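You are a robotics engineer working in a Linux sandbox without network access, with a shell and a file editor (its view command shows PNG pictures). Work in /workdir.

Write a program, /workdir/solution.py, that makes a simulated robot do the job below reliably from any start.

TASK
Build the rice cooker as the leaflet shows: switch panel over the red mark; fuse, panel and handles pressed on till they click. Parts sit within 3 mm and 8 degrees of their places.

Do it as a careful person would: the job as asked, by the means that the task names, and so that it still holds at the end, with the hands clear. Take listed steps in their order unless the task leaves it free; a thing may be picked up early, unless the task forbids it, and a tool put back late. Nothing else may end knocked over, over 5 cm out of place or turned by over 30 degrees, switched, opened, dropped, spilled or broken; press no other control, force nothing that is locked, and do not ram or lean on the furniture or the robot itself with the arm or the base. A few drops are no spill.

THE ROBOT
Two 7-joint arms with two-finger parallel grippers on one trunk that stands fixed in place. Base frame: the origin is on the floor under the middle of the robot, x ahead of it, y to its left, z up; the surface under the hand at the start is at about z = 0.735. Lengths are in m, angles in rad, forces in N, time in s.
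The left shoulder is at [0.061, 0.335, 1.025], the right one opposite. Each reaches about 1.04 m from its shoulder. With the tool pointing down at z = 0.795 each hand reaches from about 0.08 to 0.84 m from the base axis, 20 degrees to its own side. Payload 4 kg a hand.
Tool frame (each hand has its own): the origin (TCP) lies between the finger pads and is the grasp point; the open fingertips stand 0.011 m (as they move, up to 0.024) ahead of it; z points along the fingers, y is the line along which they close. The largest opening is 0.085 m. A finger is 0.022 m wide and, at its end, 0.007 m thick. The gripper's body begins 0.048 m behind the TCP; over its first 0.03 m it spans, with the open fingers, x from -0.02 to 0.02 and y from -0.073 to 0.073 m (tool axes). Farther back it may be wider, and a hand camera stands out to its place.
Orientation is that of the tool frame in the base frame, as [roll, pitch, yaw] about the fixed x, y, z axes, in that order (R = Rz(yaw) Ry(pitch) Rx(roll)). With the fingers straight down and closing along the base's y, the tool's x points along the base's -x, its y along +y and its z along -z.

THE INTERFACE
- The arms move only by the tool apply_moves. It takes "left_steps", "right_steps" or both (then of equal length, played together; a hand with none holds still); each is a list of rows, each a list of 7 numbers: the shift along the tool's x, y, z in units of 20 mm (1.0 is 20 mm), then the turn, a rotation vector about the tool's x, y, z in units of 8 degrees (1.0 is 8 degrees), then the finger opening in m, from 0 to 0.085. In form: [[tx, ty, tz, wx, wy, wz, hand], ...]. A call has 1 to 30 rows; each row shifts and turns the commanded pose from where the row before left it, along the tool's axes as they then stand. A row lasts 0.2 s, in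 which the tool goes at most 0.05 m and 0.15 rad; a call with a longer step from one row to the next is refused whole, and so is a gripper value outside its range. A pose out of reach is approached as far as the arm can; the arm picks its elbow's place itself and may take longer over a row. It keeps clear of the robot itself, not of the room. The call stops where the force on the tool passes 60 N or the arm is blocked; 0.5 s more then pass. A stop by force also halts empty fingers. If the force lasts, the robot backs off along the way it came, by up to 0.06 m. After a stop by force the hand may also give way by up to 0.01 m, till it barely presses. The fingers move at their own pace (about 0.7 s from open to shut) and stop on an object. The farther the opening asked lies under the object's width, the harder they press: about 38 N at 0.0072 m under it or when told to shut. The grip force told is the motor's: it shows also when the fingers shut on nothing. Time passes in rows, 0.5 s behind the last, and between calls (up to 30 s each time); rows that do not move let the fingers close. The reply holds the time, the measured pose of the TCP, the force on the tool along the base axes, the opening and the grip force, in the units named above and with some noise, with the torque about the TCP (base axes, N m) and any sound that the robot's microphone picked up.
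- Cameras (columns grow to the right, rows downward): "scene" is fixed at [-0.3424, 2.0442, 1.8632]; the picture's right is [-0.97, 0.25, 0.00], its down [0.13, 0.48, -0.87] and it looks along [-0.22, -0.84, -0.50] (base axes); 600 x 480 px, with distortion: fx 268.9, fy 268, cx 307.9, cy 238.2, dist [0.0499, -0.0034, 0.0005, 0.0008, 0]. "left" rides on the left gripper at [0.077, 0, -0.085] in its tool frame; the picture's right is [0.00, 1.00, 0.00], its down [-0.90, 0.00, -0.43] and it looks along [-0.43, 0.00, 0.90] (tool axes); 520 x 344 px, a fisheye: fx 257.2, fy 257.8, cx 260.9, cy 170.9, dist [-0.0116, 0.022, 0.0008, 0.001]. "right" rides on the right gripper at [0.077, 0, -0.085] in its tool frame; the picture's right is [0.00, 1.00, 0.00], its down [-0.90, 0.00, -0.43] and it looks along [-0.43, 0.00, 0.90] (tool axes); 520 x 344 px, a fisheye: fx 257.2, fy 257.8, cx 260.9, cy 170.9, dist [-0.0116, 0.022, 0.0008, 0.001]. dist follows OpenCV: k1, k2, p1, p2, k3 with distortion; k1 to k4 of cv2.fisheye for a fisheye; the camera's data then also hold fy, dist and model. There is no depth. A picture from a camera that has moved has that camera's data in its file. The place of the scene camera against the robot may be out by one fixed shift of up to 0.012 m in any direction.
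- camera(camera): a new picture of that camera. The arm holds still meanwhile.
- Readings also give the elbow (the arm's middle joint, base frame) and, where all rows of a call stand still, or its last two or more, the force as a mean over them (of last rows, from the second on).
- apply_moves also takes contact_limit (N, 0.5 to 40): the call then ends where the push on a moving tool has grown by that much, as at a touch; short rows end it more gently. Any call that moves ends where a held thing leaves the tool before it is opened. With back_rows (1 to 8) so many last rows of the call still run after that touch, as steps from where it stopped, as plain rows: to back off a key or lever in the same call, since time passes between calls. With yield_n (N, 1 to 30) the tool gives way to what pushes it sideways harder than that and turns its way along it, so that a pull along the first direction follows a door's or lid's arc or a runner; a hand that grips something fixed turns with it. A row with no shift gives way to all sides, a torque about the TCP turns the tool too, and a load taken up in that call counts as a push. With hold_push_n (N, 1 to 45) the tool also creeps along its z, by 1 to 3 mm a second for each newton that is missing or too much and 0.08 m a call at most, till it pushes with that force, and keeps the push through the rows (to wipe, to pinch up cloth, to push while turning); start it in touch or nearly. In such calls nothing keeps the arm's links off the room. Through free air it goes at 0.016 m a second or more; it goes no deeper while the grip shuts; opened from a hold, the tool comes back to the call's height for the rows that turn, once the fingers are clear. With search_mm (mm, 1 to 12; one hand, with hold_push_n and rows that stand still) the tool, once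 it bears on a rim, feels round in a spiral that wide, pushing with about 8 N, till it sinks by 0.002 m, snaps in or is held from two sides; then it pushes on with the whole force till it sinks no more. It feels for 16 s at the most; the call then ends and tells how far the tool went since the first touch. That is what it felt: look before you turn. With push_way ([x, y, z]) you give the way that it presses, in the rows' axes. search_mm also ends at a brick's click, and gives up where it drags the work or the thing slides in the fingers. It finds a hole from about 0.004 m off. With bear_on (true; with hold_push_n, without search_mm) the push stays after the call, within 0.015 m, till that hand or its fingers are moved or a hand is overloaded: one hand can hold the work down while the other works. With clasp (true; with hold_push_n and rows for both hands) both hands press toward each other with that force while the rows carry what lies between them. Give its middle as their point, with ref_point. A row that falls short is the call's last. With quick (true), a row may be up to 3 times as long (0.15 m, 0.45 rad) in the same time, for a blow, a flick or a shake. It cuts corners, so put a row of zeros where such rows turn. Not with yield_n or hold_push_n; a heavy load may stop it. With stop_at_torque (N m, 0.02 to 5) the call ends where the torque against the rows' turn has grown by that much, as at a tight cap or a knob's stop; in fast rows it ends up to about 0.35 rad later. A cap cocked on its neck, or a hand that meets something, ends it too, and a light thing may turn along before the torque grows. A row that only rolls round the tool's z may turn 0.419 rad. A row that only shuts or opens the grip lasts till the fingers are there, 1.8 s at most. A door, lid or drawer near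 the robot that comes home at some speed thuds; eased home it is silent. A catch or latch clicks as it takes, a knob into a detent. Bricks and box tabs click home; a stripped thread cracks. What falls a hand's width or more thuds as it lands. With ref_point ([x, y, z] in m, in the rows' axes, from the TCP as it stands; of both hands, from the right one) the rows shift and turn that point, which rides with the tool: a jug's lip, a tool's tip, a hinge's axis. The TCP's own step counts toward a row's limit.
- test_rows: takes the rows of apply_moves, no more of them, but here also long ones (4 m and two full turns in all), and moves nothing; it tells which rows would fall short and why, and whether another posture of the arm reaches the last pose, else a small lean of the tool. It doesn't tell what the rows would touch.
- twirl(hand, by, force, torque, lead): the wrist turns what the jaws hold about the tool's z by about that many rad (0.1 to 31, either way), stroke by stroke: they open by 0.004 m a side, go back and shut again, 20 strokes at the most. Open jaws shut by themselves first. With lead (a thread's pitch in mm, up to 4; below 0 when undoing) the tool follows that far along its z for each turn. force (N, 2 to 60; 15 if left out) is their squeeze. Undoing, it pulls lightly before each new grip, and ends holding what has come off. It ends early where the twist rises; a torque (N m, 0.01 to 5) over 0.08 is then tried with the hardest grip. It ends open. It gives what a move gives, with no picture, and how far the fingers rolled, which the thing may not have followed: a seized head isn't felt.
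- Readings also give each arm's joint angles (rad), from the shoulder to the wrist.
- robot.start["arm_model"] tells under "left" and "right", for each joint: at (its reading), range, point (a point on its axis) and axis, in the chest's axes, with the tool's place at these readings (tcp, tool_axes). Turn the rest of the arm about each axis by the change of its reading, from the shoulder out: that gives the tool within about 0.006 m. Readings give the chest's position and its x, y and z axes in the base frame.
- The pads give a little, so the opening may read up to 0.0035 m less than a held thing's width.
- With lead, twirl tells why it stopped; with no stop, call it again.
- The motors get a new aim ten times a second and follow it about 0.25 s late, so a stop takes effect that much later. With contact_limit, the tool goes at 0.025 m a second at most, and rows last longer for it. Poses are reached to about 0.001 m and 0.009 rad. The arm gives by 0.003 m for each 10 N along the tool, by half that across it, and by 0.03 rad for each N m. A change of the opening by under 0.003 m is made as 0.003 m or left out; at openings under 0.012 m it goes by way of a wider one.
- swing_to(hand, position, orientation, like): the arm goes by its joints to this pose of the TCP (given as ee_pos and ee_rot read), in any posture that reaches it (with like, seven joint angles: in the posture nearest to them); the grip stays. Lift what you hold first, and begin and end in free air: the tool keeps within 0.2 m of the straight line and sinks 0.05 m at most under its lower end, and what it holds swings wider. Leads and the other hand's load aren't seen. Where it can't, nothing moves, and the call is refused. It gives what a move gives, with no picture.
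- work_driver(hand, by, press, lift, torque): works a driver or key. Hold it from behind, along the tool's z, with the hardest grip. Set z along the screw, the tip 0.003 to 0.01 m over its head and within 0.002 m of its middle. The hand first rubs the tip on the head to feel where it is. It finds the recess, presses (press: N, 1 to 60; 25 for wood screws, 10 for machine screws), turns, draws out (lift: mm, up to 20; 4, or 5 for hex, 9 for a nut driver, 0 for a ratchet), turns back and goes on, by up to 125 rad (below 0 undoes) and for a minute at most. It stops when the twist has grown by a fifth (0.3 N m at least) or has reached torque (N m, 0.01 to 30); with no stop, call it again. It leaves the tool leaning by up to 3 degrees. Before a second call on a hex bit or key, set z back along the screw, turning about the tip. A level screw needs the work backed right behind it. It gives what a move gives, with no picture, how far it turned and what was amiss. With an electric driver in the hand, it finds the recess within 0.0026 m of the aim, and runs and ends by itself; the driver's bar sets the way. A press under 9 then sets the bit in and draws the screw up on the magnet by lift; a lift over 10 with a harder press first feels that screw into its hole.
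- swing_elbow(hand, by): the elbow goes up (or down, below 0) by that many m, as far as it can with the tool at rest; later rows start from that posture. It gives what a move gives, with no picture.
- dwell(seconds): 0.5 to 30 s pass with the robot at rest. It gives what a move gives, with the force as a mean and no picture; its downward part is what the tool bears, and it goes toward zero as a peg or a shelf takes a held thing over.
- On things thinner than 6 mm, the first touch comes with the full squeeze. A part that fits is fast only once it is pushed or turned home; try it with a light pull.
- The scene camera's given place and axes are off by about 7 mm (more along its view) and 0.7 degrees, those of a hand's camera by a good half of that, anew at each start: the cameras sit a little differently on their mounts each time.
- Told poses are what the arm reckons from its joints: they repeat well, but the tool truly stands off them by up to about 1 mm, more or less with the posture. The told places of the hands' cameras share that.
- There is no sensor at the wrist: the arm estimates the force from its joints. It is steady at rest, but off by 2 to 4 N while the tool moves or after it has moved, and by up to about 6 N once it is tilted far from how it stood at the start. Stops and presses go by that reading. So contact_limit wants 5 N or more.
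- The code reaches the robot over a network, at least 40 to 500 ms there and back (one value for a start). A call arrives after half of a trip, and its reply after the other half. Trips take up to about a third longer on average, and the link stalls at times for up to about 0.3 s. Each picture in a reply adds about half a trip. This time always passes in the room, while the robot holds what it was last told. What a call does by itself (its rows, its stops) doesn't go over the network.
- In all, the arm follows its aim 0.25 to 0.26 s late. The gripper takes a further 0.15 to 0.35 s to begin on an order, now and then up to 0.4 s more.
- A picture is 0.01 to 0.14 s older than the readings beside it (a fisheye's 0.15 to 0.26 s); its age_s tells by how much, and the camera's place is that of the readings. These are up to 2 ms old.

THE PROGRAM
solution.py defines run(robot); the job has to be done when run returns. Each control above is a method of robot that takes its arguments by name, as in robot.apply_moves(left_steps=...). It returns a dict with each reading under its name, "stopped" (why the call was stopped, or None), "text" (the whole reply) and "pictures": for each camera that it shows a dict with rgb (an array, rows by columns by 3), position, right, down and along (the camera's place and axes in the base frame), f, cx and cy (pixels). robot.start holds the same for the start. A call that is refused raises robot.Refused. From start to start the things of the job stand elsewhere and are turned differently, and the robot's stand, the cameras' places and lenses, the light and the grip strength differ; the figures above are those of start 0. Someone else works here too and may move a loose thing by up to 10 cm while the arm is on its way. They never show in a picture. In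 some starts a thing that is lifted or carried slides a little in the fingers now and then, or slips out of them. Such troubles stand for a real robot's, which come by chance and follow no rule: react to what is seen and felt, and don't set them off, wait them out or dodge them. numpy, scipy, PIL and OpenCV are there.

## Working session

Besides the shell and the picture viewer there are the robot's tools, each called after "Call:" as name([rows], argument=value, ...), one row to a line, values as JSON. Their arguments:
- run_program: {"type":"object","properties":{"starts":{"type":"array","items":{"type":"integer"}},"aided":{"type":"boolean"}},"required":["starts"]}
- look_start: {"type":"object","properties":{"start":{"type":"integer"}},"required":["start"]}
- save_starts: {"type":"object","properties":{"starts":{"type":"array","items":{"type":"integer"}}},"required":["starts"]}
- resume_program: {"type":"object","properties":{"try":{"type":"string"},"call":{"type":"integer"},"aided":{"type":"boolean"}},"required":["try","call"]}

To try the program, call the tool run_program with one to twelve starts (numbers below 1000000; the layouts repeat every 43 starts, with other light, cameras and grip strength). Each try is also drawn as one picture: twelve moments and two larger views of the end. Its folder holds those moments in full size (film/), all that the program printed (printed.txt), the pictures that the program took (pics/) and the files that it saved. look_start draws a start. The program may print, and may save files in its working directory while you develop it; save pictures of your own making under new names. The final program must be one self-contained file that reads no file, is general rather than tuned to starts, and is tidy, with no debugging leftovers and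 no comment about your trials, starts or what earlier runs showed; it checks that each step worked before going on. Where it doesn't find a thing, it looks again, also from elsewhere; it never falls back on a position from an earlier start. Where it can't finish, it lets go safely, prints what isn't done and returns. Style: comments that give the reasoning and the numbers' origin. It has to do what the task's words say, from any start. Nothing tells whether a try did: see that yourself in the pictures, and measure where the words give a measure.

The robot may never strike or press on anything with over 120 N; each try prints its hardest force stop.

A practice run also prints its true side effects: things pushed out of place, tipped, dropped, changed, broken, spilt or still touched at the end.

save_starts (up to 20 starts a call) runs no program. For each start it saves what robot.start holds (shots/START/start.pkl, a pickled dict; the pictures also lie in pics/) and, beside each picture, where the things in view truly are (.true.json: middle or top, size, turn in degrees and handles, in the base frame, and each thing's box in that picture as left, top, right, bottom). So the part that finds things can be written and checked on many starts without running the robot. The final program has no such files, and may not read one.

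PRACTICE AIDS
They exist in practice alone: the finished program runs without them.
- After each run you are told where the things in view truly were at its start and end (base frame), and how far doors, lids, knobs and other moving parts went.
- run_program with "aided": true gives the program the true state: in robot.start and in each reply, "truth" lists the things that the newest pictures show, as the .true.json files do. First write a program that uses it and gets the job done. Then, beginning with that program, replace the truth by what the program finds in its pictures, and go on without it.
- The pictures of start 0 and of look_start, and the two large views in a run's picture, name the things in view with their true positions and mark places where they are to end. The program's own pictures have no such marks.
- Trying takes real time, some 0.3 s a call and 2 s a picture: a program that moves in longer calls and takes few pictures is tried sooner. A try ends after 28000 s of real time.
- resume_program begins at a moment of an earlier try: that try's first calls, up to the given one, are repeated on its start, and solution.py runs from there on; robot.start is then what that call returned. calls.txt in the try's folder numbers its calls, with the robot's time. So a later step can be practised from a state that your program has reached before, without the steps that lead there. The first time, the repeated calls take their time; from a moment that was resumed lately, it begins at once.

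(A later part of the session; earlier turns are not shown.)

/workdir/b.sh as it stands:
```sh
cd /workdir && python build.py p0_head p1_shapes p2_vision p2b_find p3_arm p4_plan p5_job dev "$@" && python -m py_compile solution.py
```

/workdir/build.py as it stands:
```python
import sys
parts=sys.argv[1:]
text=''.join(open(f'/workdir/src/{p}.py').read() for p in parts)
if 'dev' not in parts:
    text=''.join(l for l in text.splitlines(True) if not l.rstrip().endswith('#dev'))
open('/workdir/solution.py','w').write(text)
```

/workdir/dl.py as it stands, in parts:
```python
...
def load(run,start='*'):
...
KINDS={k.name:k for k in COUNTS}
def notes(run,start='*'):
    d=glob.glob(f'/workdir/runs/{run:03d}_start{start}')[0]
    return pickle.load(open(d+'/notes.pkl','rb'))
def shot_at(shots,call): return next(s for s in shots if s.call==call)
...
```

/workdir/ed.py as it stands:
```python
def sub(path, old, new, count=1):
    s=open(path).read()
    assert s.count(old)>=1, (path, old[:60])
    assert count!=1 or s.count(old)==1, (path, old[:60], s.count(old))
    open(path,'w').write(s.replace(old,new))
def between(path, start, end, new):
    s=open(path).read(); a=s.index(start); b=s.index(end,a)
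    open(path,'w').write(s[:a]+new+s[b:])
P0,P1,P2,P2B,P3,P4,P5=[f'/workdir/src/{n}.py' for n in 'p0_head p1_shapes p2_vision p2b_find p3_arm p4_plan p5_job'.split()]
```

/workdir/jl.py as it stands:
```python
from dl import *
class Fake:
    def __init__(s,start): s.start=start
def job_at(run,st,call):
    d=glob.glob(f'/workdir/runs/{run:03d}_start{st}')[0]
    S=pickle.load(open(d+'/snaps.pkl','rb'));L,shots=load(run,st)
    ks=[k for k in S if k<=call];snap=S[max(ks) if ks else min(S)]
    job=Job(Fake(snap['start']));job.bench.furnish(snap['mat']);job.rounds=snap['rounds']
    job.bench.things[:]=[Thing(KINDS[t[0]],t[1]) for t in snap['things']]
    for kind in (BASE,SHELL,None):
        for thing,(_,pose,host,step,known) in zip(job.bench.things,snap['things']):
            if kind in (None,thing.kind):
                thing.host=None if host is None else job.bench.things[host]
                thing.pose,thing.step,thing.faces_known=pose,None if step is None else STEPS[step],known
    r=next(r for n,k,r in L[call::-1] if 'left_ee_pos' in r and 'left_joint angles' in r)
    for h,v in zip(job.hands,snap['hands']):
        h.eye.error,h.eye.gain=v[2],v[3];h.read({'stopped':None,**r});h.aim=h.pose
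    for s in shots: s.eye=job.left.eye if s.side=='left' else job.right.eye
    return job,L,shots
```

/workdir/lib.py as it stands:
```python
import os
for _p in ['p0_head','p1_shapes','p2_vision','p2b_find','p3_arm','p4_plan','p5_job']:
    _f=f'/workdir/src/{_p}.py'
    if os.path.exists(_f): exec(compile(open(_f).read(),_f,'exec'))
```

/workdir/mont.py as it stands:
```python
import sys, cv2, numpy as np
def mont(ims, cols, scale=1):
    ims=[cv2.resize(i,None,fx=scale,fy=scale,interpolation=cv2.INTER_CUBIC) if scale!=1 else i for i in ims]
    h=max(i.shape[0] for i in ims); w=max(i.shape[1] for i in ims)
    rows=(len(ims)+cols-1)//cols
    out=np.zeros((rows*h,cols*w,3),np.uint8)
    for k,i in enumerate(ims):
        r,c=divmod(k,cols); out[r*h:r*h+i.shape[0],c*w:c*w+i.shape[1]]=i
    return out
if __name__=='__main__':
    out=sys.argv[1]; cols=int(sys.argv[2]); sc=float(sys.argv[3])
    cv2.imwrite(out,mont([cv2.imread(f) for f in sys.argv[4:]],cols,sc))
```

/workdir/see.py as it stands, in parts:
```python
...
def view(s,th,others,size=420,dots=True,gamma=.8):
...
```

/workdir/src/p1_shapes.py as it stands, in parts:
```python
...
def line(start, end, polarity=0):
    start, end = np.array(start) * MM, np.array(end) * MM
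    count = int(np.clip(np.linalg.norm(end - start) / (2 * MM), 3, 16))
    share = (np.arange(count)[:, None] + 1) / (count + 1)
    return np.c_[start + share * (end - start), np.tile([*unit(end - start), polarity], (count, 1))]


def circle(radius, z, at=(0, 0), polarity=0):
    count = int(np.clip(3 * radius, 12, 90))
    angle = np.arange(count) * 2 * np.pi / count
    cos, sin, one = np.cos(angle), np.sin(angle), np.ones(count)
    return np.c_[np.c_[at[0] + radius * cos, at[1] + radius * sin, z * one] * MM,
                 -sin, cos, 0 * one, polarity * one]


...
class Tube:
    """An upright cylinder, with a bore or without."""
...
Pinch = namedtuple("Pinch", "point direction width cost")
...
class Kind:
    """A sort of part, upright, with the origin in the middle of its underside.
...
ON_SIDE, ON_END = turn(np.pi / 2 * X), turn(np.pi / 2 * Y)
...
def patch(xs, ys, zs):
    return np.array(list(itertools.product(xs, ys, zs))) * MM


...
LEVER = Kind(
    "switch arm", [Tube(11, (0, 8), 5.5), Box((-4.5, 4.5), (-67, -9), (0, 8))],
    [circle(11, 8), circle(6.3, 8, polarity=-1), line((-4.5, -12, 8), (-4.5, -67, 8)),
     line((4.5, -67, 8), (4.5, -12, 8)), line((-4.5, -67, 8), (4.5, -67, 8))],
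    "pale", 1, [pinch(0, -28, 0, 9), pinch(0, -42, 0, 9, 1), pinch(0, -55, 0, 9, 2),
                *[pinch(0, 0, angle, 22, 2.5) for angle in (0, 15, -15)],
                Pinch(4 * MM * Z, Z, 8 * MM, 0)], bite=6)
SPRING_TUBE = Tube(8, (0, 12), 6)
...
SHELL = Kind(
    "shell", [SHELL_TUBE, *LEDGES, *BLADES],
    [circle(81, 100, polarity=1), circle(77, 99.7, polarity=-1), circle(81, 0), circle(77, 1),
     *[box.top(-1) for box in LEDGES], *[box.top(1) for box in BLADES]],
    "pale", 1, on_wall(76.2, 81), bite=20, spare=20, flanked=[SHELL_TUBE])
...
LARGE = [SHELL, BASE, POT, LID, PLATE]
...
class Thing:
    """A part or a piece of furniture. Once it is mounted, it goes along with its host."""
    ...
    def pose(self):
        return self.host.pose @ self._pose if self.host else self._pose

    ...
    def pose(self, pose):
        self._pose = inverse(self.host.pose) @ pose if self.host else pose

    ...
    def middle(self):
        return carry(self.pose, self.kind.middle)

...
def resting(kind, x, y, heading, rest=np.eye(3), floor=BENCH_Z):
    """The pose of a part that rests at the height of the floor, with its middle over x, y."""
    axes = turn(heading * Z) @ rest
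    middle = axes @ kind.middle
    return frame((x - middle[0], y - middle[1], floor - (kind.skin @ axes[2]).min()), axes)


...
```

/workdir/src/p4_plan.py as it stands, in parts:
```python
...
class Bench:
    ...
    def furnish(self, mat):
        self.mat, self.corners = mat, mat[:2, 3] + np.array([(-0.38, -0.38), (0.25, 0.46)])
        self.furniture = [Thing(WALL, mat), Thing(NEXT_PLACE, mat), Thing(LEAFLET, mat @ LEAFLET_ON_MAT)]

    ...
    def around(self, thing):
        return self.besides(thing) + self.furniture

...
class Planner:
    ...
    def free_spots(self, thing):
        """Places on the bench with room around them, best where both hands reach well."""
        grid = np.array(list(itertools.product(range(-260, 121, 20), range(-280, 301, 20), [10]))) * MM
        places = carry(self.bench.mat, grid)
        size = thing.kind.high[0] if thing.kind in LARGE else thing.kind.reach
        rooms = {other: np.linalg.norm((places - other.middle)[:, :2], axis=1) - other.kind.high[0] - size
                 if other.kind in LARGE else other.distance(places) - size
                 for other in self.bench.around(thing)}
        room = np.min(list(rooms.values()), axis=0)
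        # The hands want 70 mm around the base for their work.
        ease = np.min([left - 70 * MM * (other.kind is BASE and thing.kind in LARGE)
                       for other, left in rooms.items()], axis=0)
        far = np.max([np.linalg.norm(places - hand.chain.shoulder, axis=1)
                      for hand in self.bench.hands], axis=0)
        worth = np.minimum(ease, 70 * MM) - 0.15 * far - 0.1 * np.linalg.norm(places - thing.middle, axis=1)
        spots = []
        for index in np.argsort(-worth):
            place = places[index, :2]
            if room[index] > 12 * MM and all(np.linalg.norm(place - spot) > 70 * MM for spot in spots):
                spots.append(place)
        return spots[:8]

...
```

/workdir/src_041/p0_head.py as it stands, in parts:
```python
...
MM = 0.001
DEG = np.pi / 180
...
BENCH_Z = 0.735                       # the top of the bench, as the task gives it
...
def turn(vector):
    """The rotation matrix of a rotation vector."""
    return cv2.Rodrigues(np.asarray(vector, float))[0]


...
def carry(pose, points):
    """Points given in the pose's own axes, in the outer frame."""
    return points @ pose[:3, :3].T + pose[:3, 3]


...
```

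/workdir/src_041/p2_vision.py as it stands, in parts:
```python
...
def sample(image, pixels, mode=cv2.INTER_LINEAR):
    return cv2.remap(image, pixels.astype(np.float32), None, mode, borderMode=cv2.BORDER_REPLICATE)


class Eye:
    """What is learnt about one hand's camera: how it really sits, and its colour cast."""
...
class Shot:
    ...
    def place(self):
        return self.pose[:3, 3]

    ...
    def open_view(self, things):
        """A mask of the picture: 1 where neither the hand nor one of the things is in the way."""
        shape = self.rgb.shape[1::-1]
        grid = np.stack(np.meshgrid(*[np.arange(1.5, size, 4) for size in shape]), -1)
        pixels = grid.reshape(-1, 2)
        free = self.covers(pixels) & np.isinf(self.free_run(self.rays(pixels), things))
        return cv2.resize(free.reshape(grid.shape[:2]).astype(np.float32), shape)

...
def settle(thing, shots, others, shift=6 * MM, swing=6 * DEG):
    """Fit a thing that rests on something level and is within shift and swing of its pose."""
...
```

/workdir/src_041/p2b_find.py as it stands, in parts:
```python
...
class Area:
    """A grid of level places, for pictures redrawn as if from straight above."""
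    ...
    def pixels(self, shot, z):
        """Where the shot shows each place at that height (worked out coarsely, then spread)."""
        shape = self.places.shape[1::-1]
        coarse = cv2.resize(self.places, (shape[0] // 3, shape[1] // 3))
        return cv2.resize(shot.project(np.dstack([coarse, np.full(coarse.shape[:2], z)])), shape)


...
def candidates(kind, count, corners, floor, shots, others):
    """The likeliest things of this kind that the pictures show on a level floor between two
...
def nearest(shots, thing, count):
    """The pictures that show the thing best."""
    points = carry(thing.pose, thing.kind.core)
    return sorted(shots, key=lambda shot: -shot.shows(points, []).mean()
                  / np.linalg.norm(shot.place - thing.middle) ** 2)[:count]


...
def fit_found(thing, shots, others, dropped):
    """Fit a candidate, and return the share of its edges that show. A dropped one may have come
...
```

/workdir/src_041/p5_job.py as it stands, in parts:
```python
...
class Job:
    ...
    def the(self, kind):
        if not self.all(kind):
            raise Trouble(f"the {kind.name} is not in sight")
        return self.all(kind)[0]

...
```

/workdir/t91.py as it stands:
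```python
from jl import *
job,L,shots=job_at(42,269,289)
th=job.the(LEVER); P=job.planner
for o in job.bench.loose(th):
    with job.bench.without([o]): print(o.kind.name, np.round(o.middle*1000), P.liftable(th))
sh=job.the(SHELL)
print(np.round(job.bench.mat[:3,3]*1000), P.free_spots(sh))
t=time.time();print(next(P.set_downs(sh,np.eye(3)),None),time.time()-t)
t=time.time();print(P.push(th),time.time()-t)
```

```bash
cd /workdir && cat > t92.py <<'EOF'
from jl import *
ims=[]
for run,st in ((42,269),(42,270)):
    job,L,shots=job_at(run,st,30)
    m=job.bench.mat[:2,3]
    area=Area(m+(-0.55,-0.5),m+(0.3,0.55),1.6*MM)
    tot=0;w=1e-6
    for s in shots[:10]:
        px=area.pixels(s,BENCH_Z); seen=sample(s.open_view([]),px)
        d=((area.places-s.place[:2])**2).sum(-1)+.1
        ww=seen/d**4
        tot=tot+sample(np.float32(s.rgb),px)*ww[...,None]; w=w+ww
    im=np.clip(tot/w[...,None],0,255).astype(np.uint8)[...,::-1].copy()
    for x in (-0.45,-0.40,-0.38,-0.30):
        c=int((x+0.55)/.0016); cv2.line(im,(c,0),(c,30),(0,0,255),1); cv2.putText(im,str(x)[2:],(c-12,45),0,.35,(0,255,255))
    ims.append(im[:650,:530])
cv2.imwrite('v/a.png',np.hstack(ims))
EOF
python t92.py
```

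```text
(no output)
```

View /workdir/v/a.png

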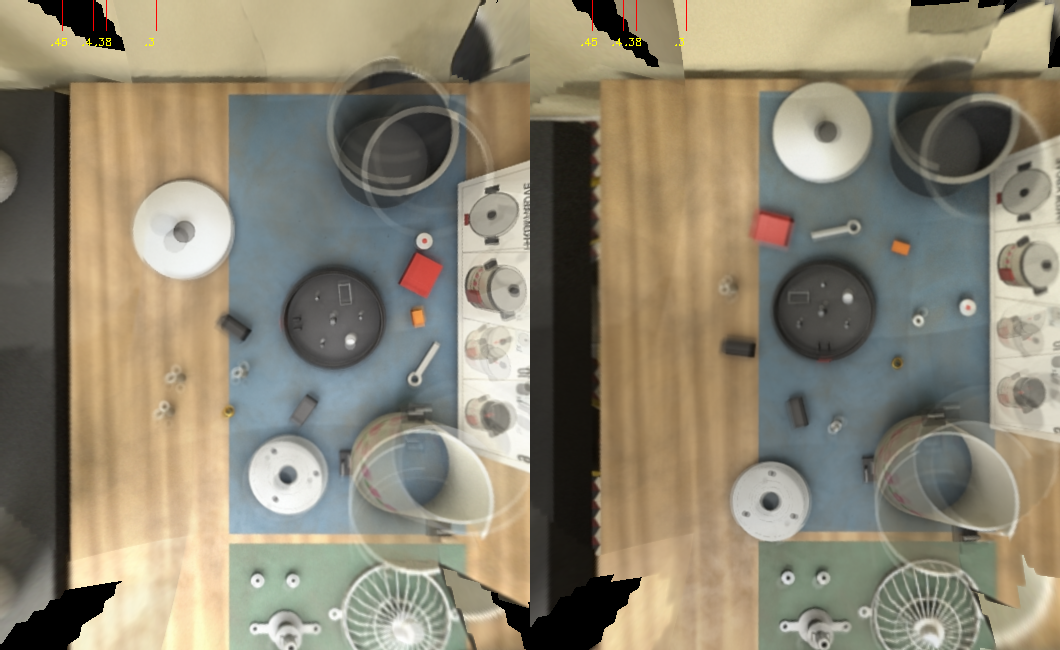

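```bash
cd /workdir && cat > e30.py <<'EOF'
from ed import *
sub(P4, '''        """Places on the bench with room around them, best where both hands reach well."""
        grid = np.array(list(itertools.product(range(-260, 121, 20), range(-280, 301, 20), [10]))) * MM
        places = carry(self.bench.mat, grid)
''', '''        """Places on the bench with room around them, best where both hands reach well. The bench
        ends 437 mm before the mat's middle; small parts stay farther from there, as they may roll."""
        ahead = range(-320 if thing.kind in LARGE else -260, 121, 20)
        places = carry(self.bench.mat, patch(ahead, range(-280, 301, 20), [10]))
''')
sub(P4, "np.array([(-0.38, -0.38), (0.25, 0.46)])", "np.array([(-0.42, -0.38), (0.25, 0.46)])")
EOF
python e30.py && sh b.sh x && python t91.py | tail -5 | cut -c1-200
```

```text
       [ 0.    ,  0.    ,  0.    ,  1.    ]]), width=0.004799999999999997, opening=0.024799999999999996, cost=0.0), goal=array([[ 0.866,  0.5  ,  0.   ,  0.3  ],
       [-0.5  ,  0.866,  0.   ,  0.19 ],
       [ 0.   ,  0.   ,  1.   ,  0.735],
       [ 0.   ,  0.   ,  0.   ,  1.   ]])) 0.15910816192626953
None 2.3999671936035156
```

Call:
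resume_program(try="042_start269", call=289, aided=true)

```text
start 269: the program ran to its end; ended at 1298 s after 334 calls; force stops 0; side effects: none; picture: runs/044_start269/film.png
truly, at the start (base frame, m): rice cooker base middle [0.604, -0.101, 0.748], turned -96.0 degrees; ceramic post middle [0.459, -0.013, 0.746], turned -115.0 degrees; ceramic post middle [0.359, -0.005, 0.746], turned 171.0 degrees; ceramic post middle [0.341, 0.048, 0.746], turned 10.0 degrees; switch arm middle [0.745, -0.028, 0.739], turned 33.0 degrees; sensor spring middle [0.436, 0.05, 0.741], turned 142.0 degrees; heating plate middle [0.527, 0.15, 0.745], turned -92.0 degrees; pot sensor middle [0.743, -0.223, 0.743], turned -6.0 degrees; rice cooker shell middle [0.701, 0.13, 0.785], turned -90.0 degrees; inner pot middle [0.681, -0.348, 0.78], turned -81.0 degrees; rice cooker lid middle [0.366, -0.244, 0.756], turned -75.0 degrees; thermal fuse middle [0.735, -0.103, 0.741], turned 80.0 degrees; switch panel middle [0.739, -0.171, 0.743], turned 28.0 degrees; side handle middle [0.447, -0.086, 0.744], turned -55.0 degrees; side handle middle [0.556, 0.046, 0.744], turned 35.0 degrees; steel thumb nut middle [0.535, 0.313, 0.741], turned -90.0 degrees
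truly, at the end (base frame, m): rice cooker base middle [0.604, -0.101, 0.748], turned -96.0 degrees; ceramic post middle [0.646, -0.105, 0.754], turned -122.0 degrees; ceramic post middle [0.587, -0.062, 0.754], turned 165.0 degrees; ceramic post middle [0.579, -0.135, 0.754], turned 5.0 degrees; switch arm middle [0.576, -0.098, 0.747], turned 83.0 degrees; sensor spring middle [0.436, 0.05, 0.741], turned 142.0 degrees; heating plate middle [0.527, 0.15, 0.745], turned -92.0 degrees; pot sensor middle [0.743, -0.223, 0.743], turned -6.0 degrees; rice cooker shell middle [0.296, 0.183, 0.785], turned -30.0 degrees; inner pot middle [0.681, -0.348, 0.78], turned -81.0 degrees; rice cooker lid middle [0.366, -0.244, 0.756], turned -75.0 degrees; thermal fuse middle [0.622, -0.141, 0.751], turned 84.0 degrees; switch panel middle [0.739, -0.171, 0.743], turned 28.0 degrees; side handle middle [0.447, -0.086, 0.744], turned -55.0 degrees; side handle middle [0.556, 0.046, 0.744], turned 35.0 degrees; motor end bell middle [0.525, 0.393, 0.754], turned 0.0 degrees
end 623 1298 left 0
```

```bash
cd /workdir && grep -v "still" runs/044_start269/dev.txt | cut -c1-160 | head -60
```

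```text
[289] t=567 shell down left w5 [710. 130. 785.] h135 l0 -> [300. 190. 735.] h-165 l0
  check  (4)
  [294] loose shell 0.68/301 d[-0.1  0.4  0. ] r[ 0.   0.  -0.1] | t-e [ 0.4 -0.2  0. ] tilt 0
  [299] load shell 0.82/257 d[-0.2  0.1  2.8] r[-0.7  0.   0.1] | t-e [ 0.9 -0.1 -1.1] tilt 1
  [304] load shell 0.82/267 d[0.3 0.7 5.7] r[-0.4  0.2 -0.8] | t-e [ 0.5 -0.5 -1.6] tilt 1
  lower -0.4 False
  [310] loose shell 0.70/335 d[ 0.3 -0.2  0. ] r[0. 0. 0.] | t-e [0.4 1.5 0. ] tilt 0
[310] t=598 switch arm down left w8 [732.  16. 745.] h-136 l10 -> [680.  73. 744.] h-178 l33
  check  (2)
  [316] loose arm 0.95/44 d[ 4.9 -7.7  0. ] r[-0.   0.   0.9] | t-e [-0.4  1.7 -0.7] tilt 90
  [321] load arm 0.79/42 d[-0.  -0.1 -0. ] r[-0. -0. -1.] | t-e [ 0.2 -0.6 -0.2] tilt 93
  [324] load arm 0.71/42 d[-0.  -0.4  0. ] r[ 0.  -0.  -0.9] | t-e [ 0.1  0.5 -0. ] tilt 116
  lower 0.3 False
  [331] loose arm 0.57/87 d[ 3.9 18.7  0. ] r[-0.  -0.  -2.1] | t-e [ -3.9 -11.7  -7.4] tilt 180
[332] t=633 switch arm down left w8 [684.  89. 746.] h178 l32 -> [680.  73. 744.] h180 l32
  check arm 0.56/87 (2)
  [339] loose arm 0.48/87 d[ 2.8 -0.1  0. ] r[-0.   0.  -1.1] | t-e [ -6.7 -11.1  -7.4] tilt 180
the switch arm is not where it was; looking again
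  search switch arm [(0.83, 680, 76, 739, 0), (0.5, 736, 72, 739, 0), (0.46, 751, 73, 739, 0), (0.36, 640, -177, 747, 0)]
  found switch arm 0.83 [680.  76. 739.] [0. 0. 1.]
[361] t=673 switch arm SEAT left w9 [680.  76. 739.] h178 l0 -> [ 604. -101.  743.] h-6 l0
  check  (2)
  [367] loose arm 0.82/87 d[0.5 0.1 0. ] r[0.  0.  0.2] | t-e [0.1 0.7 0. ] tilt 180
  [372] load arm 0.85/40 d[-0.  -0.1  0. ] r[ 0.  0. -0.] | t-e [ 0.  -0.5 -0.3] tilt 180
    [374] apply_moves stopped in row 12 (left hand): the held thing left the tool; the commanded pose is now the measured one {'open': (0.0, 0.0847)}
the switch arm has slipped out of the fingers; looking again
  search switch arm [(0.56, 638, 36, 739, 0), (0.43, 673, -28, 739, 0), (0.43, 663, -16, 739, 0), (0.37, 424, -305, 739, 0)]
  search switch arm [(0.51, 639, 36, 739, 0), (0.44, 673, -29, 739, 0), (0.31, 420, -307, 739, 0), (0.29, 426, -187, 739, 0)]
  found switch arm 0.51 [639.  36. 739.] [0. 0. 1.]
[417] t=828 switch arm SEAT left w9 [639.  36. 739.] h118 l0 -> [ 604. -101.  743.] h-6 l0
  check arm 0.30/87 (2)
  [423] loose arm 0.31/87 d[0.4 0.9 0. ] r[ 0.   0.  -1.2] | t-e [-0.7  0.6  4. ] tilt 90
the switch arm is not where it was; looking again
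  search switch arm [(0.47, 638, 36, 739, 0), (0.41, 669, -23, 739, 0), (0.38, 544, 243, 739, 0), (0.34, 531, 142, 758, 0)]
  search switch arm [(0.45, 638, 35, 739, 0), (0.4, 673, -29, 739, 0), (0.34, 420, -308, 739, 0), (0.33, 671, -12, 739, 0)]
  found switch arm 0.45 [638.  35. 739.] [0. 0. 1.]
[464] t=930 switch arm SEAT left w9 [638.  35. 739.] h119 l0 -> [ 604. -101.  743.] h-6 l0
  check arm 0.38/87 (2)
  [471] loose arm 0.31/87 d[-1.2  0.   0. ] r[0.  0.  0.1] | t-e [0.7 1.5 4. ] tilt 90
the switch arm is not where it was; looking again
  search switch arm [(0.48, 637, 36, 739, 0), (0.44, 673, -28, 739, 0), (0.37, 660, -18, 739, 0), (0.34, 531, 142, 758, 0)]
  search switch arm [(0.45, 641, 30, 739, 0), (0.44, 638, 34, 739, 0), (0.41, 674, -28, 739, 0), (0.32, 670, -12, 739, 0)]
  found switch arm 0.45 [641.  30. 739.] [0. 0. 1.]
[512] t=1054 switch arm SEAT left w9 [641.  30. 739.] h119 l0 -> [ 604. -101.  743.] h-6 l0
  check arm 0.31/87 (2)
  [518] loose arm 0.33/87 d[-4.4  5.5  0. ] r[ 0.   0.  -0.5] | t-e [0.9 1.4 4. ] tilt 90
the switch arm is not where it was; looking again
  search switch arm [(0.93, 630, 31, 745, 91), (0.5, 638, 36, 739, 0), (0.44, 673, -29, 739, 0), (0.36, 559, 78, 739, 0)]
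  found switch arm 0.93 [630.  31. 745.] [-1.  0. -0.]
[541] t=1124 switch arm down left w8 [630.  31. 745.] h120 l6 -> [677.  68. 744.] h120 l32
  check  (3)
  [548] loose arm 0.93/42 d[7.2 4.  0. ] r[ 0.  -0.  -1.1] | t-e [0.2 1.2 1.4] tilt 90
  [553] load arm 0.73/82 d[-0.  -0.1  0. ] r[-0.  -0.   0.1] | t-e [-0.6  0.4 -1.7] tilt 90
  [556] load arm 0.83/82 d[-0.   0.1 -0. ] r[0.  0.  0.3] | t-e [-0.2 -0.8 -1.2] tilt 123
  lower -0.7 False
  [562] loose arm 0.63/87 d[ -7.6 -18.3   0. ] r[-0.   0.   0.6] | t-e [ 4.3 18.4 -7.4] tilt 180
[562] t=1176 switch arm down left w8 [672.  52. 746.] h121 l32 -> [677.  68. 744.] h120 l32
  check arm 0.59/87 (2)
  [569] loose arm 0.46/65 d[-4.6 11.5  0. ] r[ 0.   0.  -0.4] | t-e [ 9.1  7.  -7.4] tilt 180
the fingers did not close on the switch arm; looking again
```

```bash
cd /workdir && cat > t93.py <<'EOF'
from dl import *
from see import view
ims=[]
def add(run,st,off,pick):
    L,shots=load(run,st);N=[n for n in notes(run,st) if n[2]=='switch arm' and pick(n)]
    for n in N[:2]:
        s=shot_at(shots,n[0]-off);s.eye=Eye();s.eye.error=n[5];s.eye.gain=n[7]
        hub=Thing(Kind('h',[Tube(11,(0,8))],[circle(11,8)],'pale',1),n[3])
        im=view(s,hub,[],size=320,dots=False,gamma=1);cv2.putText(im,f"{run}:{st}:{n[0]} {n[1]}",(4,14),0,.5,(0,255,255));ims.append(im)
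add(44,269,289,lambda n:n[0] in(367,372))
add(44,269,289,lambda n:n[0] in(548,553))
add(44,269,289,lambda n:n[0]>590)
for st in (268,270,271): add(42,st,0,lambda n:n[1] in('loose','load'))
cv2.imwrite('v/a.png',mont(ims,4))
EOF
python t93.py; grep "arm" runs/044_start269/dev.txt | tail -8 | cut -c1-150
```

```text
   still switch arm [  0.33 330.  ]
  search switch arm [(0.89, 676, 69, 739, 0), (0.49, 704, 20, 739, 0), (0.44, 668, 84, 739, 0), (0.41, 673, 54, 739, 0)]
  found switch arm 0.89 [676.  69. 739.] [0. 0. 1.]
[595] t=1226 switch arm SEAT left w9 [676.  69. 739.] h120 l0 -> [ 604. -101.  743.] h-6 l0
  [602] loose arm 0.85/87 d[0.4 0.2 0. ] r[0.  0.  0.3] | t-e [0.  0.7 0. ] tilt 180
  [607] load arm 0.79/39 d[0.  0.2 0. ] r[ 0.   0.  -0.3] | t-e [-0.3 -0.   0.3] tilt 180
  [612] load arm 0.69/39 d[ 0.   0.1 -0. ] r[-0.  -0.  -0.2] | t-e [0.2 0.5 0.6] tilt 180
  [619] seat arm 0.83/78 d[ 0.1 -0.2  0. ] r[ 0.   0.  -0.6] | t-e [-0.9  0.2  0. ] tilt 180
```

View /workdir/v/a.png

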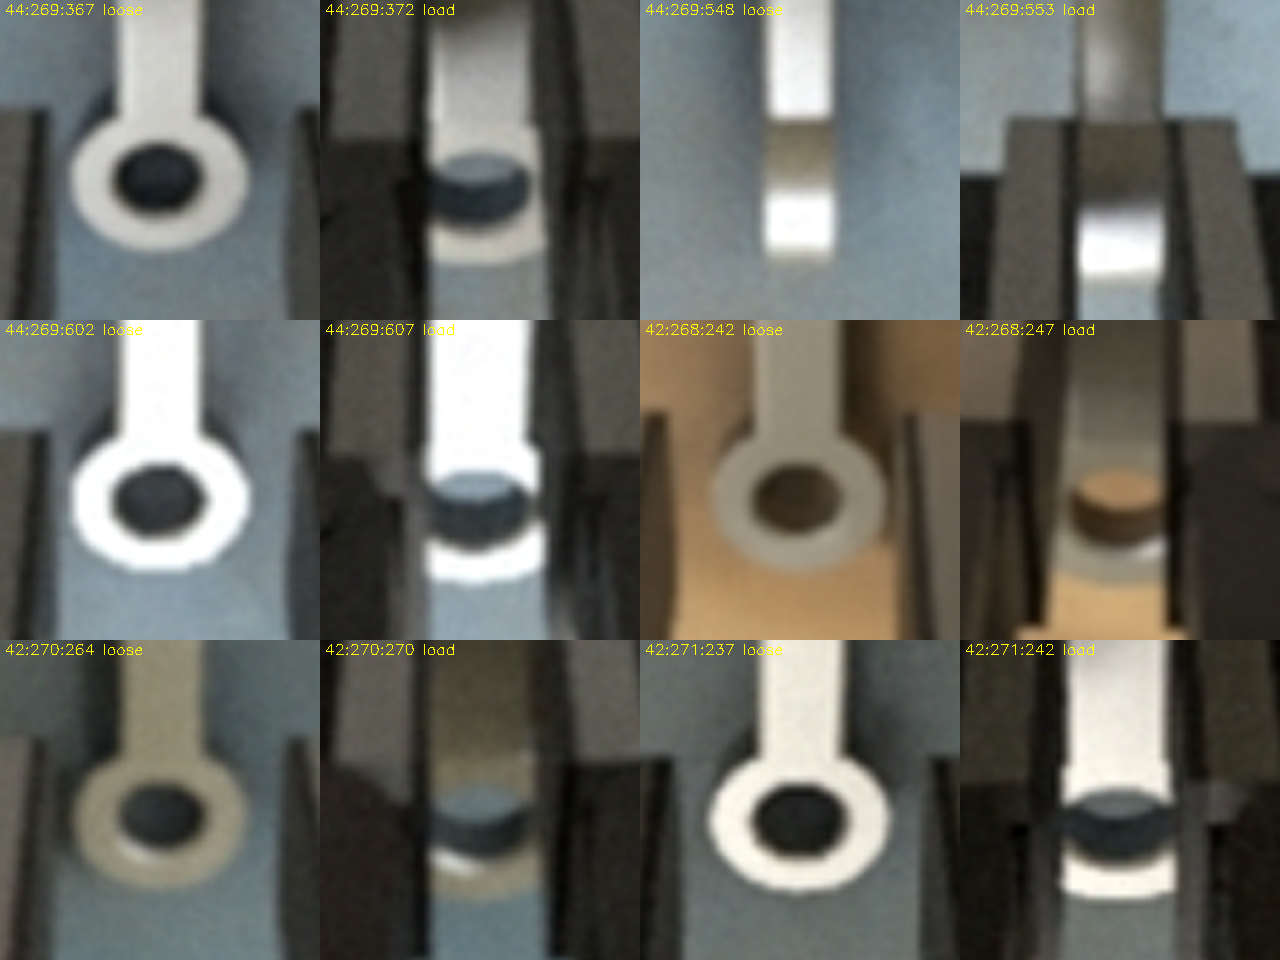

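```bash
cd /workdir && cat > e31.py <<'EOF'
from ed import *
sub(P1, '''                Pinch(4 * MM * Z, Z, 8 * MM, 0)], bite=6)''', '''                Pinch(4 * MM * Z, Z, 8 * MM, 0)], bite=6, rests=[ON_END @ turn(5.6 * DEG * Z)])''')
EOF
python e31.py; cat > t94.py <<'EOF'
from jl import *
job,L,shots=job_at(42,269,289)
L2,shots2=load(44,269)
for s in shots2: s.eye=job.left.eye if s.side=='left' else job.right.eye
def trial(shots,a,b,off=0):
    S=[s for s in shots if a<=s.call+off<=b]
    job.bench.things=[t for t in job.bench.things if t.kind is not LEVER]
    others=job.around(None); t0=time.time()
    F=list(candidates(LEVER,7,job.bench.corners,BENCH_Z,S,others))
    R=[(round(fit_found(t,S,others,True),2),*np.round(t.middle*1000).astype(int).tolist(),round(np.degrees(np.arccos(t.pose[2,2]))),i) for i,t in enumerate(F)]
    print(len(S),sorted(R)[::-1][:4],round(time.time()-t0,1))
print([a for a in dir(shots[0]) if not a.startswith('_')])
trial(shots,268,289);trial(shots,290,309);trial(shots,310,329)
sh=job.the(SHELL); sh.pose=[n for n in notes(44,269) if n[2]=='shell'][-1][3]
for a,b in((375,396),(397,417),(424,444),(445,464),(472,492),(493,512)): trial(shots2,a,b,289)
EOF
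sed -n 12,30p dl.py; python t94.py
```

```text
            if h in r.get('pictures',{}):
                s=Shot(r['pictures'][h],eyes[h],raised(frame(last[h+'_ee_pos'],Rotation.from_euler('xyz',last[h+'_ee_rot']).as_matrix()),-SAG),last[h+'_opening']);s.side=h;s.truth=r.get('truth');s.call=i;shots.append(s)
    return L,shots
NAMES={'rice cooker base':BASE,'ceramic post':POST,'switch arm':LEVER,'sensor spring':SPRING,'heating plate':PLATE,'pot sensor':SENSOR,'rice cooker shell':SHELL,'inner pot':POT,'rice cooker lid':LID,'thermal fuse':FUSE,'switch panel':PANEL,'side handle':HANDLE}
def truths(shots):
    out=[]
    for s in shots:
        for t in s.truth or []:
            if t['name'] in NAMES and not any(o['name']==t['name'] and np.linalg.norm(np.subtract(o['centre'],t['centre']))<.01 for o in out): out.append(t)
    return out
def draw(shot,things,scale=2,others=None,col=(0,255,0)):
    im=cv2.resize(shot.rgb[...,::-1],None,fx=scale,fy=scale,interpolation=cv2.INTER_CUBIC)
    for t in things:
        e=shot.edges_of(t,[o for o in (others or things) if o is not t])
        if len(e):
            for p in shot.project(carry(t.pose,e[:,:3])):
                cv2.circle(im,tuple(np.round(((p+.5)*scale-.5)*16).astype(int)),10,col,-1,cv2.LINE_AA,4)
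    return im

['call', 'centre', 'colour_at', 'covers', 'edges_of', 'eye', 'focal', 'free_run', 'lens', 'open_view', 'outline', 'picture', 'place', 'pose', 'project', 'rays', 'rgb', 'screens', 'shows', 'side', 'tones', 'tool', 'truth']
10 [(np.float64(0.59), 794, 63, 739, 0, 1), (np.float64(0.53), 790, 59, 739, 0, 2), (np.float64(0.53), 751, 24, 746, 90, 7), (np.float64(0.52), 440, -290, 746, 90, 10)] 13.9
10 [(np.float64(0.61), 794, 63, 739, 0, 2), (np.float64(0.55), 737, 10, 739, 0, 0), (np.float64(0.54), 637, -179, 746, 90, 13), (np.float64(0.51), 651, -170, 746, 90, 11)] 14.1
10 [(np.float64(0.6), 794, 63, 739, 0, 2), (np.float64(0.5), 736, 11, 739, 0, 0), (np.float64(0.5), 573, 192, 746, 90, 12), (np.float64(0.45), 765, -192, 746, 90, 7)] 14.0
9 [(np.float64(0.57), 646, 0, 746, 90, 7), (np.float64(0.57), 638, 37, 739, 0, 0), (np.float64(0.54), 681, -69, 746, 90, 9), (np.float64(0.53), 682, -69, 746, 90, 10)] 13.5
9 [(np.float64(0.73), 665, -13, 746, 90, 7), (np.float64(0.65), 450, -248, 746, 90, 9), (np.float64(0.55), 648, -172, 746, 90, 12), (np.float64(0.55), 442, -234, 746, 90, 10)] 13.4
9 [(np.float64(0.56), 639, 17, 746, 90, 7), (np.float64(0.56), 435, -278, 746, 90, 13), (np.float64(0.51), 637, 36, 739, 0, 0), (np.float64(0.43), 673, -28, 739, 0, 1)] 13.1
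9 [(np.float64(0.52), 435, -206, 746, 90, 9), (np.float64(0.5), 638, 36, 739, 0, 0), (np.float64(0.49), 450, -222, 746, 90, 10), (np.float64(0.48), 473, 119, 746, 90, 8)] 13.5
9 [(np.float64(0.91), 630, 32, 744, 91, 0), (np.float64(0.63), 640, 14, 746, 90, 7), (np.float64(0.46), 673, -28, 739, 0, 1), (np.float64(0.45), 681, -134, 746, 90, 13)] 13.4
9 [(np.float64(0.63), 441, -238, 746, 90, 9), (np.float64(0.51), 638, 35, 739, 0, 0), (np.float64(0.5), 686, -74, 746, 90, 13), (np.float64(0.5), 651, -6, 746, 90, 7)] 13.2
```

```bash
cd /workdir && sed -n 1,118p src/p2_vision.py
```

```text
# ---------------------------------------------------------------- pictures

def sample(image, pixels, mode=cv2.INTER_LINEAR):
    return cv2.remap(image, pixels.astype(np.float32), None, mode, borderMode=cv2.BORDER_REPLICATE)


class Eye:
    """What is learnt about one hand's camera: how it really sits, and its colour cast."""

    def __init__(self):
        self.error = np.zeros(6)      # shift and turn, in the camera's own axes
        self.gain = np.ones(3)


class Shot:
    """One fisheye picture of a hand camera. Its place is reckoned from the pose of the tool, not
    taken as told, so that what is seen and where the hand goes share the arm's errors."""

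    def __init__(self, picture, eye, tool, opening):
        self.picture, self.eye, self.tool = picture, eye, tool
        self.rgb, self.lens = picture["rgb"], picture["dist"]
        self.focal = np.array([picture["f"], picture["fy"]])
        self.centre = np.array([picture["cx"], picture["cy"]])
        self.screens = [] if opening is None else hand_screens(opening)

    @property
    def pose(self):
        return self.tool @ MOUNT @ frame(self.eye.error[:3], turn(self.eye.error[3:]))

    @property
    def place(self):
        return self.pose[:3, 3]

    @cached_property
    def _light(self):
        """The square root evens out the contrast of edges in light and in shadow."""
        return cv2.GaussianBlur(np.sqrt(self.rgb.astype(np.float32) / 255 + 0.01), (0, 0), 0.6)

    @cached_property
    def _yellow(self):
        """The spring's coils glitter all over; only its hue shows where it ends."""
        _, green, blue = cv2.split(cv2.GaussianBlur(np.float32(self.rgb * self.eye.gain + 10), (0, 0), 0.6))
        return np.dstack([0.3 * np.clip(np.log(green / blue), 0.05, 0.6)] * 3)

    def tones(self, kind):
        """The picture in which to look for the edges of this kind of part."""
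        return self._yellow if kind.colour == "gold" else self._light

    def _stretch(self, angle):
        return 1 + sum(k * angle ** (2 * i + 2) for i, k in enumerate(self.lens))

    def project(self, points):
        local = carry(inverse(self.pose), points)
        off_axis = np.hypot(local[..., 0], local[..., 1]) + 1e-12
        angle = np.minimum(np.arctan2(off_axis, local[..., 2]), 1.6)
        scale = angle * self._stretch(angle) / off_axis
        return self.centre + self.focal * local[..., :2] * scale[..., None]

    def rays(self, pixels):
        flat = (pixels - self.centre) / self.focal
        angle = stretched = np.linalg.norm(flat, axis=-1)
        for _ in range(4):
            angle = stretched / self._stretch(angle)
        local = np.concatenate([unit(flat) * np.sin(angle)[..., None], np.cos(angle)[..., None]], -1)
        return local @ self.pose[:3, :3].T

    def covers(self, pixels):
        """The picture's corners are black from 1.05 focal lengths on."""
        size = np.array(self.rgb.shape[1::-1])
        return (np.all((pixels > 4) & (pixels < size - 5), axis=-1)
                & (np.linalg.norm((pixels - self.centre) / self.focal, axis=-1) < 1.02))

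    def free_run(self, rays, things):
        """How far the rays go before they meet the hand or one of the things."""
        eye, local = carry(inverse(self.tool), self.place), rays @ self.tool[:3, :3]
        return np.min([box.hit(eye, local) for box in self.screens]
                      + [thing.hit(self.place, rays) for thing in things], axis=0)

    def open_view(self, things):
        """A mask of the picture: 1 where neither the hand nor one of the things is in the way."""
        shape = self.rgb.shape[1::-1]
        grid = np.stack(np.meshgrid(*[np.arange(1.5, size, 4) for size in shape]), -1)
        pixels = grid.reshape(-1, 2)
        free = self.covers(pixels) & np.isinf(self.free_run(self.rays(pixels), things))
        return cv2.resize(free.reshape(grid.shape[:2]).astype(np.float32), shape)

    def shows(self, points, things):
        length = np.linalg.norm(points - self.place, axis=1)
        return (self.covers(self.project(points))
                & (self.free_run(unit(points - self.place), things) > length - 0.5 * MM))

    def edges_of(self, thing, others):
        """The thing's edge samples that should be in sight, in its own frame."""
        eye = carry(inverse(thing.pose), self.place)
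        edges = np.vstack([thing.kind.edges] + [tube.flanks(eye) for tube in thing.kind.flanked])
        return edges[self.shows(carry(thing.pose, edges[:, :3]), [thing, *others])]

    def outline(self, pose, edges):
        """Pixels of the edge samples, and their normals (inward) in the picture."""
        pixels = self.project(carry(pose, edges[:, :3]))
        along = unit(self.project(carry(pose, edges[:, :3] + 0.1 * MM * edges[:, 3:6])) - pixels)
        return pixels, np.c_[along[:, 1], -along[:, 0]]

    def colour_at(self, points):
        return sample(self.rgb, self.project(points)[None])[0] * self.eye.gain


# ---------------------------------------------------------------- fitting a part's pose to its edges

FAINT = 0.025       # a step in tone over one pixel that stands clear of the cameras' grain

# The task gives about 4 mm, more along the view, and 0.4 degrees for a hand camera's mount.
MOUNT_DOUBT = np.r_[3 * MM, 3 * MM, 5 * MM, [0.4 * DEG] * 3]

Fit = namedtuple("Fit", "share count")    # the share of the visible edge samples that were found
CONVINCING, CERTAIN = 0.4, 0.6            # a bare mat shows 0.1, a part in full light 0.8
PLENTY = 50                               # fewer samples than this may fit by chance
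```

```bash
cd /workdir && cat > e32.py <<'EOF'
from ed import *
sub(P1, ''', rests=[ON_END @ turn(5.6 * DEG * Z)])''', ''')''')
EOF
python e32.py; cat > t95.py <<'EOF'
from jl import *
import re
OLD=LEVER.edges
NEW=np.vstack([OLD,circle(11,0),line((-4.5,-12,0),(-4.5,-67,0)),line((4.5,-67,0),(4.5,-12,0)),line((-4.5,-67,0),(4.5,-67,0))])
R={}
for d in sorted(glob.glob('runs/04[2]_*')+glob.glob('runs/037_*')):
    run,st=map(int,re.findall(r'\d+',d)); L,shots=load(run,st)
    for n in notes(run,st):
        if n[2]=='switch arm' and n[1] in('loose','seat') and n[8][1]>30:
            s=shot_at(shots,n[0]);s.eye=Eye();s.eye.error=n[5];s.eye.gain=n[7]
            T=[t for t in s.truth if t['name']=='switch arm']
            if not T: continue
            others=[Thing(KINDS[a],p) for a,p in n[6]]
            for nm,E in(('old',OLD),('new',NEW)):
                LEVER.edges=E; th=Thing(LEVER,n[4]); f=settle(th,[s],others,8*MM,8*DEG)
                e=(T[0]['centre']-carry(th.pose,(LEVER.low+LEVER.high)/2))[:2]*1000
                R.setdefault((n[1],nm),[]).append((f.share,np.linalg.norm(e)))
for k,v in R.items():
    v=np.array(v); print(k,len(v),np.percentile(v[:,0],[0,20,50]).round(2),np.percentile(v[:,1],[50,90,100]).round(2))
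job,L,shots=job_at(42,269,289)
L2,shots2=load(44,269)
for s in shots2: s.eye=job.left.eye if s.side=='left' else job.right.eye
def trial(shots,a,b,off=0):
    S=[s for s in shots if a<=s.call+off<=b]
    job.bench.things=[t for t in job.bench.things if t.kind is not LEVER]
    others=job.around(None); t0=time.time()
    LEVER.edges=OLD
    F=list(candidates(LEVER,7,job.bench.corners,BENCH_Z,S,others))
    for E in (OLD,NEW):
        LEVER.edges=E
        G=[Thing(LEVER,resting(LEVER,*t.middle[:2],0,t.pose[:3,:3]@ON_END@turn(5.6*DEG*Z))) for t in F]
        R=[]
        for i,t in enumerate(G):
            f=settle(t,nearest(S,t,5),others,14*MM,12*DEG); R.append((round(float(f.share),2),*np.round(t.middle*1000).astype(int).tolist(),i))
        print(len(S),sorted(R)[::-1][:3],round(time.time()-t0,1))
trial(shots,268,289);trial(shots,290,309);trial(shots,310,329)
sh=job.the(SHELL); sh.pose=[n for n in notes(44,269) if n[2]=='shell'][-1][3]
for a,b in((375,396),(397,417),(424,444),(445,464)): trial(shots2,a,b,289)
EOF
python t95.py
```

```text
('loose', 'old') 18 [0.71 0.79 0.84] [1.01 1.45 1.99]
('loose', 'new') 18 [0.64 0.73 0.82] [0.95 1.55 2.02]
('seat', 'old') 18 [0.67 0.71 0.84] [0.98 1.47 1.73]
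('seat', 'new') 18 [0.6  0.7  0.77] [0.82 1.43 1.49]
10 [(0.73, 781, 53, 746, 2), (0.68, 423, -310, 746, 3), (0.64, 780, 63, 746, 1)] 7.2
10 [(0.76, 737, 10, 746, 0), (0.6, 775, 48, 746, 2), (0.58, 781, 53, 746, 1)] 10.8
10 [(0.85, 738, 11, 746, 0), (0.8, 771, 53, 746, 1), (0.7, 784, 64, 746, 2)] 7.6
10 [(0.89, 738, 11, 746, 0), (0.8, 776, 46, 746, 1), (0.72, 786, 55, 746, 2)] 11.7
10 [(0.71, 738, 11, 746, 0), (0.69, 781, 63, 746, 2), (0.66, 423, -310, 746, 4)] 7.2
10 [(0.76, 738, 10, 746, 0), (0.66, 787, 57, 746, 2), (0.65, 776, 47, 746, 1)] 10.8
9 [(0.96, 630, 32, 746, 0), (0.71, 665, -18, 746, 1), (0.66, 423, -310, 746, 4)] 7.1
9 [(0.84, 637, 36, 746, 0), (0.75, 663, -14, 746, 1), (0.39, 435, -296, 746, 6)] 11.3
9 [(0.84, 637, 35, 746, 0), (0.73, 665, -13, 746, 6), (0.73, 665, -13, 746, 2)] 7.8
9 [(0.81, 638, 35, 746, 0), (0.73, 664, -13, 746, 6), (0.73, 664, -13, 746, 2)] 12.1
9 [(0.9, 630, 32, 746, 0), (0.71, 663, -15, 746, 1), (0.66, 418, -314, 746, 3)] 7.3
9 [(0.9, 637, 36, 746, 0), (0.66, 663, -14, 746, 1), (0.41, 435, -296, 746, 5)] 11.7
9 [(0.86, 638, 35, 746, 0), (0.72, 665, -13, 746, 2), (0.69, 667, -17, 746, 1)] 8.3
9 [(0.79, 638, 35, 746, 0), (0.75, 665, -13, 746, 2), (0.69, 667, -18, 746, 1)] 12.9
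```

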